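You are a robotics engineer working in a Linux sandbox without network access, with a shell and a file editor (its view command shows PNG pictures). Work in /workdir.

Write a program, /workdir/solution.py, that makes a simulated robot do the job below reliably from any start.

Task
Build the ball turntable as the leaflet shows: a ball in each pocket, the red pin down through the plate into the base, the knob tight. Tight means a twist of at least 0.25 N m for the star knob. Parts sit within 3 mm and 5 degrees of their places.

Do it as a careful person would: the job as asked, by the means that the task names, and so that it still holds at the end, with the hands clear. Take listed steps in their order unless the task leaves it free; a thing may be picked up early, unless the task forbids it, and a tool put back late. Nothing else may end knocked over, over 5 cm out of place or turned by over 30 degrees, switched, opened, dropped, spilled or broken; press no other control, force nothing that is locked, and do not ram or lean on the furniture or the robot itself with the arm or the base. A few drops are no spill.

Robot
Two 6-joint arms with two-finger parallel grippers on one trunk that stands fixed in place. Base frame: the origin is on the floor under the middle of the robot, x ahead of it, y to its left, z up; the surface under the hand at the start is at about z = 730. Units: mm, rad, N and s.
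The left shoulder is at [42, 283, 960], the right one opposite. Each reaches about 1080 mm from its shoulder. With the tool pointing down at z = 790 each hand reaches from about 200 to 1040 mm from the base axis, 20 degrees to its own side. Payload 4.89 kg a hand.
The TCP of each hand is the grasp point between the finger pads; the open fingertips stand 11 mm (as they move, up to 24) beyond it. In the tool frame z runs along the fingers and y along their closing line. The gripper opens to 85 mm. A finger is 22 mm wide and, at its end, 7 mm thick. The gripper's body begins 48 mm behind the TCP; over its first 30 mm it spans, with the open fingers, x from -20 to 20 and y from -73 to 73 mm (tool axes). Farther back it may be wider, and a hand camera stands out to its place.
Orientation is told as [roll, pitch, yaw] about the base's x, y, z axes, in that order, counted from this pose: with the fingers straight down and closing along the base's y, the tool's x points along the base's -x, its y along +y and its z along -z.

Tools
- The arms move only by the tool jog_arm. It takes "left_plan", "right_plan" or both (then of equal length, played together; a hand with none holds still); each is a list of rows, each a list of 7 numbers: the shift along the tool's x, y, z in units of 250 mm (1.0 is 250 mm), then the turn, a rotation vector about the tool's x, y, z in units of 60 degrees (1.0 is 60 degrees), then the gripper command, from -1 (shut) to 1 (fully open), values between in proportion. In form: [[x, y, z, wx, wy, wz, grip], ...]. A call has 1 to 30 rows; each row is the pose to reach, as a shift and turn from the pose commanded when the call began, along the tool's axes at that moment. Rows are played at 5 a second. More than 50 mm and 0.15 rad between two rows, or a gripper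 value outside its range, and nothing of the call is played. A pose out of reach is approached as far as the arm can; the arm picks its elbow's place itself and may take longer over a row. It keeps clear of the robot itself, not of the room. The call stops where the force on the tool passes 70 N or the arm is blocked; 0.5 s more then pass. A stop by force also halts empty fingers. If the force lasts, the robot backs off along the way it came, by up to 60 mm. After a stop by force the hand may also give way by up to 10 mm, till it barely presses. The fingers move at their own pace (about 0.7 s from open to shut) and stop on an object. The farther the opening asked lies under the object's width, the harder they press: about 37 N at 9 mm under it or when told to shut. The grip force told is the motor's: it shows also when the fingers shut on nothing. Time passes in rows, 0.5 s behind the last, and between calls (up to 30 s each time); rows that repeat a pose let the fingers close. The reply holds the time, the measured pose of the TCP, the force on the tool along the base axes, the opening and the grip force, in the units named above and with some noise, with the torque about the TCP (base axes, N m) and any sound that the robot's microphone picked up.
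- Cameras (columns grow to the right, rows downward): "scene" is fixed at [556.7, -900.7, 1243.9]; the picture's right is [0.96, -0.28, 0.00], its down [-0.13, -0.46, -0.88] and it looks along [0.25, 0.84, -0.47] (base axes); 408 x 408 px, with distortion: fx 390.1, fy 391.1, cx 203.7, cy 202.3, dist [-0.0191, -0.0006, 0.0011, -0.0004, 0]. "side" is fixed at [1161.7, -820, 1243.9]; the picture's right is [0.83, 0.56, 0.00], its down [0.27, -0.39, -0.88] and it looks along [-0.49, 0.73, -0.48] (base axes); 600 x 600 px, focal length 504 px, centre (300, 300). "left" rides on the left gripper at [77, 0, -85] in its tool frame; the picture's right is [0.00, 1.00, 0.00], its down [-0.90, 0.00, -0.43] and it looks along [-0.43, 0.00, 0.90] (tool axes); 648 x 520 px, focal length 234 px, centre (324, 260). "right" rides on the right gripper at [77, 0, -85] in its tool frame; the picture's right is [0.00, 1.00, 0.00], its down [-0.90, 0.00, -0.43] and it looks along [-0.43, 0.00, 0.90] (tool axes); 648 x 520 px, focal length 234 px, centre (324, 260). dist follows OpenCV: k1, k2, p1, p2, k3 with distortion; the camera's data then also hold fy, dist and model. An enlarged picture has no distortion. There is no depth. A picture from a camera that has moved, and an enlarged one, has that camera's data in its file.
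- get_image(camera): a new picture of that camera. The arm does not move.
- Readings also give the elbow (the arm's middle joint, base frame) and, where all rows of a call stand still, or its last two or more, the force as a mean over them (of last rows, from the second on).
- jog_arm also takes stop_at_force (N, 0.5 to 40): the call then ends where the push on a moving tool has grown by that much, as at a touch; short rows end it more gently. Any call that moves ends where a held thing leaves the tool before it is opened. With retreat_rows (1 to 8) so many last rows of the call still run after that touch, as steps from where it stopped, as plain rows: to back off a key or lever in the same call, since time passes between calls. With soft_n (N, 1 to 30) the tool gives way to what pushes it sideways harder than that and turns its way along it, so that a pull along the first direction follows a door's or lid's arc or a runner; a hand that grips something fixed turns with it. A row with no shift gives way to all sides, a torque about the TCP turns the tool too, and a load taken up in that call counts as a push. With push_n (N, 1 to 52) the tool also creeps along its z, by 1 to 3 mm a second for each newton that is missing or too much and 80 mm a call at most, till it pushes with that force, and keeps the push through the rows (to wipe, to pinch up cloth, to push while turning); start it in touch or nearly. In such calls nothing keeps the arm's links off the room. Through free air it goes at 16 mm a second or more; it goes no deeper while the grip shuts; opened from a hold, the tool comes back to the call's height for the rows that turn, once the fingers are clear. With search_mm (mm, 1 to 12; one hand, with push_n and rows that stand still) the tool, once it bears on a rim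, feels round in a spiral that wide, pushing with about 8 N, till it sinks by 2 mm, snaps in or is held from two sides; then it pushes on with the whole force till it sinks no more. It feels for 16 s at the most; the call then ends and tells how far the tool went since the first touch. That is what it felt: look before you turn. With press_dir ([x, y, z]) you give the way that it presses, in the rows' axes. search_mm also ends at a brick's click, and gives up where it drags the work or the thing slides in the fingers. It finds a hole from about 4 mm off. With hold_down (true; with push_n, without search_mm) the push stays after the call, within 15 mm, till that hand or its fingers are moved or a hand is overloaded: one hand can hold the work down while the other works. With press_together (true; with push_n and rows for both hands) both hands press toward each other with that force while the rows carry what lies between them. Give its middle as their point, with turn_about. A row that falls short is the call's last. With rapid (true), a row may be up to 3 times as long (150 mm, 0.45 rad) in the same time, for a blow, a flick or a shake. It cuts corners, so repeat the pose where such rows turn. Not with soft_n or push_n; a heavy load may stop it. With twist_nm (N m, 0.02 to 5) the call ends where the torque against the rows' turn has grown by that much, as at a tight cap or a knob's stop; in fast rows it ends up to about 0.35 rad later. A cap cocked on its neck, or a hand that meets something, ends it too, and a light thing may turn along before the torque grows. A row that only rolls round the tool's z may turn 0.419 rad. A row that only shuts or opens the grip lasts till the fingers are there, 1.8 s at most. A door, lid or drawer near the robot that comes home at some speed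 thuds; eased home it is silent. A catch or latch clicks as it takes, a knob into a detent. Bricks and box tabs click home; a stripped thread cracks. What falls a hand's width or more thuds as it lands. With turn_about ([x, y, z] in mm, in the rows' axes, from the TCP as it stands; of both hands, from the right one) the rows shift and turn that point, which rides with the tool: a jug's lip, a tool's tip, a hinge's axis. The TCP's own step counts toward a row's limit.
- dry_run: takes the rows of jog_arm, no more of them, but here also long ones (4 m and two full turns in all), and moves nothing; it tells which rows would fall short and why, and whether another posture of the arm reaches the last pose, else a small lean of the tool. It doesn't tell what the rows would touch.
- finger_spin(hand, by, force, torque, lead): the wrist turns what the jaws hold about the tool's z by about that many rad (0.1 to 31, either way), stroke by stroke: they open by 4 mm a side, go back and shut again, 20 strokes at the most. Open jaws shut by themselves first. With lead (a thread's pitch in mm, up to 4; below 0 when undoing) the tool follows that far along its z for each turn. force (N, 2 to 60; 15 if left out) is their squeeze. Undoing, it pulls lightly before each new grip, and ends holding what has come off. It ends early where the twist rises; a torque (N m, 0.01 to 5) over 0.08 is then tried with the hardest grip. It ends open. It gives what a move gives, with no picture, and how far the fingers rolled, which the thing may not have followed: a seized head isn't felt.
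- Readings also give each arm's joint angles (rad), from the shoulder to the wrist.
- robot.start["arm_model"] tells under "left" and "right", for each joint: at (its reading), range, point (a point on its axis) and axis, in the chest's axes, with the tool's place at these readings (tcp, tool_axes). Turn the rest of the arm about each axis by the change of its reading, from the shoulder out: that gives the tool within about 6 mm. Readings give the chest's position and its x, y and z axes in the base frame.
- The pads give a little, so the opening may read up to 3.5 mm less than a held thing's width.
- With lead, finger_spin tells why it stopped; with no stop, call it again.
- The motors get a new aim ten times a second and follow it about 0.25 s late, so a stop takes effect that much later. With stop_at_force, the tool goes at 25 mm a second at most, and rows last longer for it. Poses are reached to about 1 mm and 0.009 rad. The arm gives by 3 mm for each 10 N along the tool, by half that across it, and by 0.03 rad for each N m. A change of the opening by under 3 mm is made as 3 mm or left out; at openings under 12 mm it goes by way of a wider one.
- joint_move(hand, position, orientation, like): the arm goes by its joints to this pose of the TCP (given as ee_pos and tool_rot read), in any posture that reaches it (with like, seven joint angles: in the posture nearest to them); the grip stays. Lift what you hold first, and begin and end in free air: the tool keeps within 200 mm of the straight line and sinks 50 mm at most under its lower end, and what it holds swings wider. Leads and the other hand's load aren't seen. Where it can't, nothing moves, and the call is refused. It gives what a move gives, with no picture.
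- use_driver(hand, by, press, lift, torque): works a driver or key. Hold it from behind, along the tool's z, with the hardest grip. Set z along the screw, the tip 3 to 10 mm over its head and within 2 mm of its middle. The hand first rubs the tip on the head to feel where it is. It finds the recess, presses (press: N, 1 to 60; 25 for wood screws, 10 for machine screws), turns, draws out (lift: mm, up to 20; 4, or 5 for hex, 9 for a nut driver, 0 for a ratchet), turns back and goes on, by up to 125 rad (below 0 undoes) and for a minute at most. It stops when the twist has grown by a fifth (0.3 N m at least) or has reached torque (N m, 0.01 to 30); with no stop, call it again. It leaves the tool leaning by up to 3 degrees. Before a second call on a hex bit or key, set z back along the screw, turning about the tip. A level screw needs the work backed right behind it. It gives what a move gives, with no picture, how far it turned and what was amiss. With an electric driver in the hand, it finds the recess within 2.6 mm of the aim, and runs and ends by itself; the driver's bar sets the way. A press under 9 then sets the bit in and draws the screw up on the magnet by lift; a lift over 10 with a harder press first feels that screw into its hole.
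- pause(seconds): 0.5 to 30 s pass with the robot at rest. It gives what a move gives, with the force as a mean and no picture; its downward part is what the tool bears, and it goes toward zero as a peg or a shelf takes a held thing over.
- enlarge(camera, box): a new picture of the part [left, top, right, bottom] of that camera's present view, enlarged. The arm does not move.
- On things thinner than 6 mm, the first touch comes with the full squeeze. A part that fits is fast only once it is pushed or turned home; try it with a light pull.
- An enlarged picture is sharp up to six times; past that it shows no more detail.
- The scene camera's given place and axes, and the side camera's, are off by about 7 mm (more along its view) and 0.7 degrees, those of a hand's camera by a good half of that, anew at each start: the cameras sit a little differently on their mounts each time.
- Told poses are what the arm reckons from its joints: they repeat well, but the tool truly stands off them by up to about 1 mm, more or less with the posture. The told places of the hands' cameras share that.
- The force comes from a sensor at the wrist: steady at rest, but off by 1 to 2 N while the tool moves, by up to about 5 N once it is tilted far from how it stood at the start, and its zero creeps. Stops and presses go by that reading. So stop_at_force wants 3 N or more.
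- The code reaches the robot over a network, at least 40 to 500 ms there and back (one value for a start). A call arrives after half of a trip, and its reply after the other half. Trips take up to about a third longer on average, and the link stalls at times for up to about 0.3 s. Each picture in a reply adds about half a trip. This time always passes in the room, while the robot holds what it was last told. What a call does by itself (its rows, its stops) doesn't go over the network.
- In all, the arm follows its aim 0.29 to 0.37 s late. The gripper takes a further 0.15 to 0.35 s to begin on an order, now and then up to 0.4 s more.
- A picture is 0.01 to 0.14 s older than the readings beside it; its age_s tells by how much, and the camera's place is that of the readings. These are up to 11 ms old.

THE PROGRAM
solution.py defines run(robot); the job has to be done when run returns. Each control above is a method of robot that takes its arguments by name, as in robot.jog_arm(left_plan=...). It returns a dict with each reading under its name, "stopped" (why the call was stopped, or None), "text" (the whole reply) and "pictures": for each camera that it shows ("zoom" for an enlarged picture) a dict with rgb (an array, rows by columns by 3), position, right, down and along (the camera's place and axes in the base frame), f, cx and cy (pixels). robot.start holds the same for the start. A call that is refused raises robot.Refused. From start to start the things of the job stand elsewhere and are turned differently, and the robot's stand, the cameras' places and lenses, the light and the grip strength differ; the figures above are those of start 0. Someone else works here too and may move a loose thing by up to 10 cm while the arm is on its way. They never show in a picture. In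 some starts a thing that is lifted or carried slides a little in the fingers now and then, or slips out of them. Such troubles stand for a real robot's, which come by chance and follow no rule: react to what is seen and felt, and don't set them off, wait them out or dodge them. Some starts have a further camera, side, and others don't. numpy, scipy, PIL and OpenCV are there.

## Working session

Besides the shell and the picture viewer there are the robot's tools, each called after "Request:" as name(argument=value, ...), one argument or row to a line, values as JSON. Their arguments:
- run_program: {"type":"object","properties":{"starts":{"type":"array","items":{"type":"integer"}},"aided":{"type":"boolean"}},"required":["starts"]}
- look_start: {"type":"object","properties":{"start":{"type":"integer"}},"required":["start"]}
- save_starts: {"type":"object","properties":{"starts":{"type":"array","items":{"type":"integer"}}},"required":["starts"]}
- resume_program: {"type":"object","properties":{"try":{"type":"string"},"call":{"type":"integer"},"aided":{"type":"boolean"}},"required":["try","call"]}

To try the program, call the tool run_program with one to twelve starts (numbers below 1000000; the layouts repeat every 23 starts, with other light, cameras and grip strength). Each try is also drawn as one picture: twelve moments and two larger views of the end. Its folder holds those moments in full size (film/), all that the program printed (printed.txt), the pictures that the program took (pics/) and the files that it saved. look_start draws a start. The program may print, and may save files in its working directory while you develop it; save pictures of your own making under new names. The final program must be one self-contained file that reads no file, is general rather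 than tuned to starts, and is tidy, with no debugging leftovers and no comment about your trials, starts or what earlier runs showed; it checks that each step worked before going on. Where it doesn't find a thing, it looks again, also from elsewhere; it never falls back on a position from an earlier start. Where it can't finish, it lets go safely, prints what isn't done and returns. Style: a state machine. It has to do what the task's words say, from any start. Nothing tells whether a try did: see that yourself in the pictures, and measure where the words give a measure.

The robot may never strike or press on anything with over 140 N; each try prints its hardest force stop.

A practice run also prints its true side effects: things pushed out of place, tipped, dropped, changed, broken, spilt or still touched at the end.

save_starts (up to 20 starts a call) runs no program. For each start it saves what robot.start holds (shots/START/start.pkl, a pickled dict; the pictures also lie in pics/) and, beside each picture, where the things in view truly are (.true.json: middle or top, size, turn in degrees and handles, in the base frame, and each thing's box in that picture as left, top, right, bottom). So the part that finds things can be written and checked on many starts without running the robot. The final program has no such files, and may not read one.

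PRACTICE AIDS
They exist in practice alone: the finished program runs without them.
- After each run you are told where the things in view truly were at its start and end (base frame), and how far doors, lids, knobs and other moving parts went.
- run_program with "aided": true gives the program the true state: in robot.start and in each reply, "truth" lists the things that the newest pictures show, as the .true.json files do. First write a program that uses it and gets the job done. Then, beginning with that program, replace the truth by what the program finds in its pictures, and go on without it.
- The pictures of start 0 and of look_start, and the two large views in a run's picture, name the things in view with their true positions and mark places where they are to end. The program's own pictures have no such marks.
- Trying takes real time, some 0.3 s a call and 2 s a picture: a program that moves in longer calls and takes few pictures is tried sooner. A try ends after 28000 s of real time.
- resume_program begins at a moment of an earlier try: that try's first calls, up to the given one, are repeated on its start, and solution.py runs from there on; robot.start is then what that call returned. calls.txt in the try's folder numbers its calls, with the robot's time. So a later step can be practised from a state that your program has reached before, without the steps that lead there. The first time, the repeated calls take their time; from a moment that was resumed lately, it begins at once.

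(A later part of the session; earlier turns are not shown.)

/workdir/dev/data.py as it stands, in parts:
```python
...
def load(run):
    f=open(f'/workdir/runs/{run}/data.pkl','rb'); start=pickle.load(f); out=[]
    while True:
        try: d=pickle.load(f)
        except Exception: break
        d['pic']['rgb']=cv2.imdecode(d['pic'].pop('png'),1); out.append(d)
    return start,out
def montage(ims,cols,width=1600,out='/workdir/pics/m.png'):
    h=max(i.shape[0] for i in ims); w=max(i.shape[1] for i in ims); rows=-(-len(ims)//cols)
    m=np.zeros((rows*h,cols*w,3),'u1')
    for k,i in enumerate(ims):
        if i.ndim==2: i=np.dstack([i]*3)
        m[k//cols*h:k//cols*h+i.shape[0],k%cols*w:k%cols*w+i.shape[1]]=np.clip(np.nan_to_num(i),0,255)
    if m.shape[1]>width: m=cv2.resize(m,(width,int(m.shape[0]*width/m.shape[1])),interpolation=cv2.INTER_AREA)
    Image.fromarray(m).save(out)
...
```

View /workdir/pics/m.png

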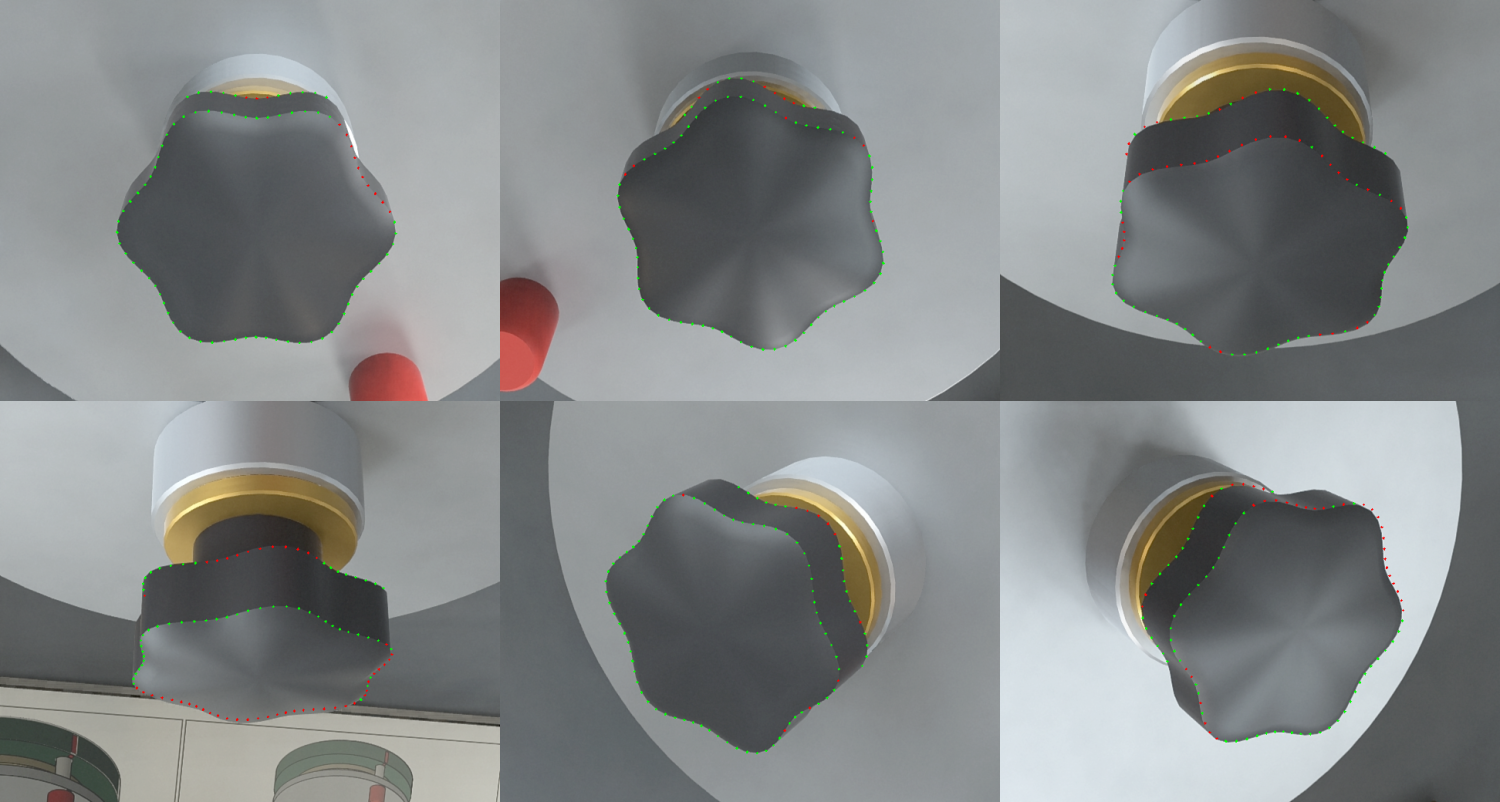

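```bash
cd /workdir/dev && python3 - <<'E'
from data import *
start,D=load('007_start0')
print([(d['n'],d['tag'][:14]) for d in D[18:]])
montage([(255*(d['pic']['rgb']/255.)**.8) for d in D if d['n'] in (53,60,62,68,73,113,118,173,178,193,208,215)] ,4,1600)
E
```

```text
[(44, 'pick_up<fetch<'), (50, 'hover<fit_cage'), (52, 'see_held<fit_c'), (59, 'fit_cage'), (61, 'pick_up<fetch<'), (67, 'fit_ball'), (73, 'fit_ball'), (75, 'pick_up<fetch<'), (81, 'fit_ball'), (87, 'fit_ball'), (89, 'pick_up<fetch<'), (95, 'fit_ball'), (101, 'fit_ball'), (103, 'pick_up<fetch<'), (109, 'fit_ball'), (115, 'fit_ball'), (117, 'pick_up<fetch<'), (123, 'fit_ball'), (129, 'fit_ball'), (131, 'pick_up<fetch<'), (137, 'fit_ball'), (143, 'fit_ball'), (145, 'pick_up<fetch<'), (151, 'fit_ball'), (157, 'fit_ball'), (159, 'pick_up<fetch<'), (165, 'fit_ball'), (171, 'fit_ball'), (174, 'pick_up<fetch<'), (180, 'hover<fit_plat'), (182, 'see_held<fit_p'), (190, 'line_up_holes'), (200, 'line_up_holes'), (202, 'pick_up<fetch<'), (208, 'see_held<fit_p'), (209, 'fit_pin'), (215, 'fit_pin')]
```

View /workdir/pics/m.png

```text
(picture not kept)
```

```bash
cd /workdir/dev && python3 - <<'E'
from data import *
start,D=load('007_start0')
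montage([(255*(d['pic']['rgb']/255.)**.8) for d in D if d['n'] in (52,67,109,115,123,151,171,182)] ,4,1600)
E
```

```text
(no output)
```

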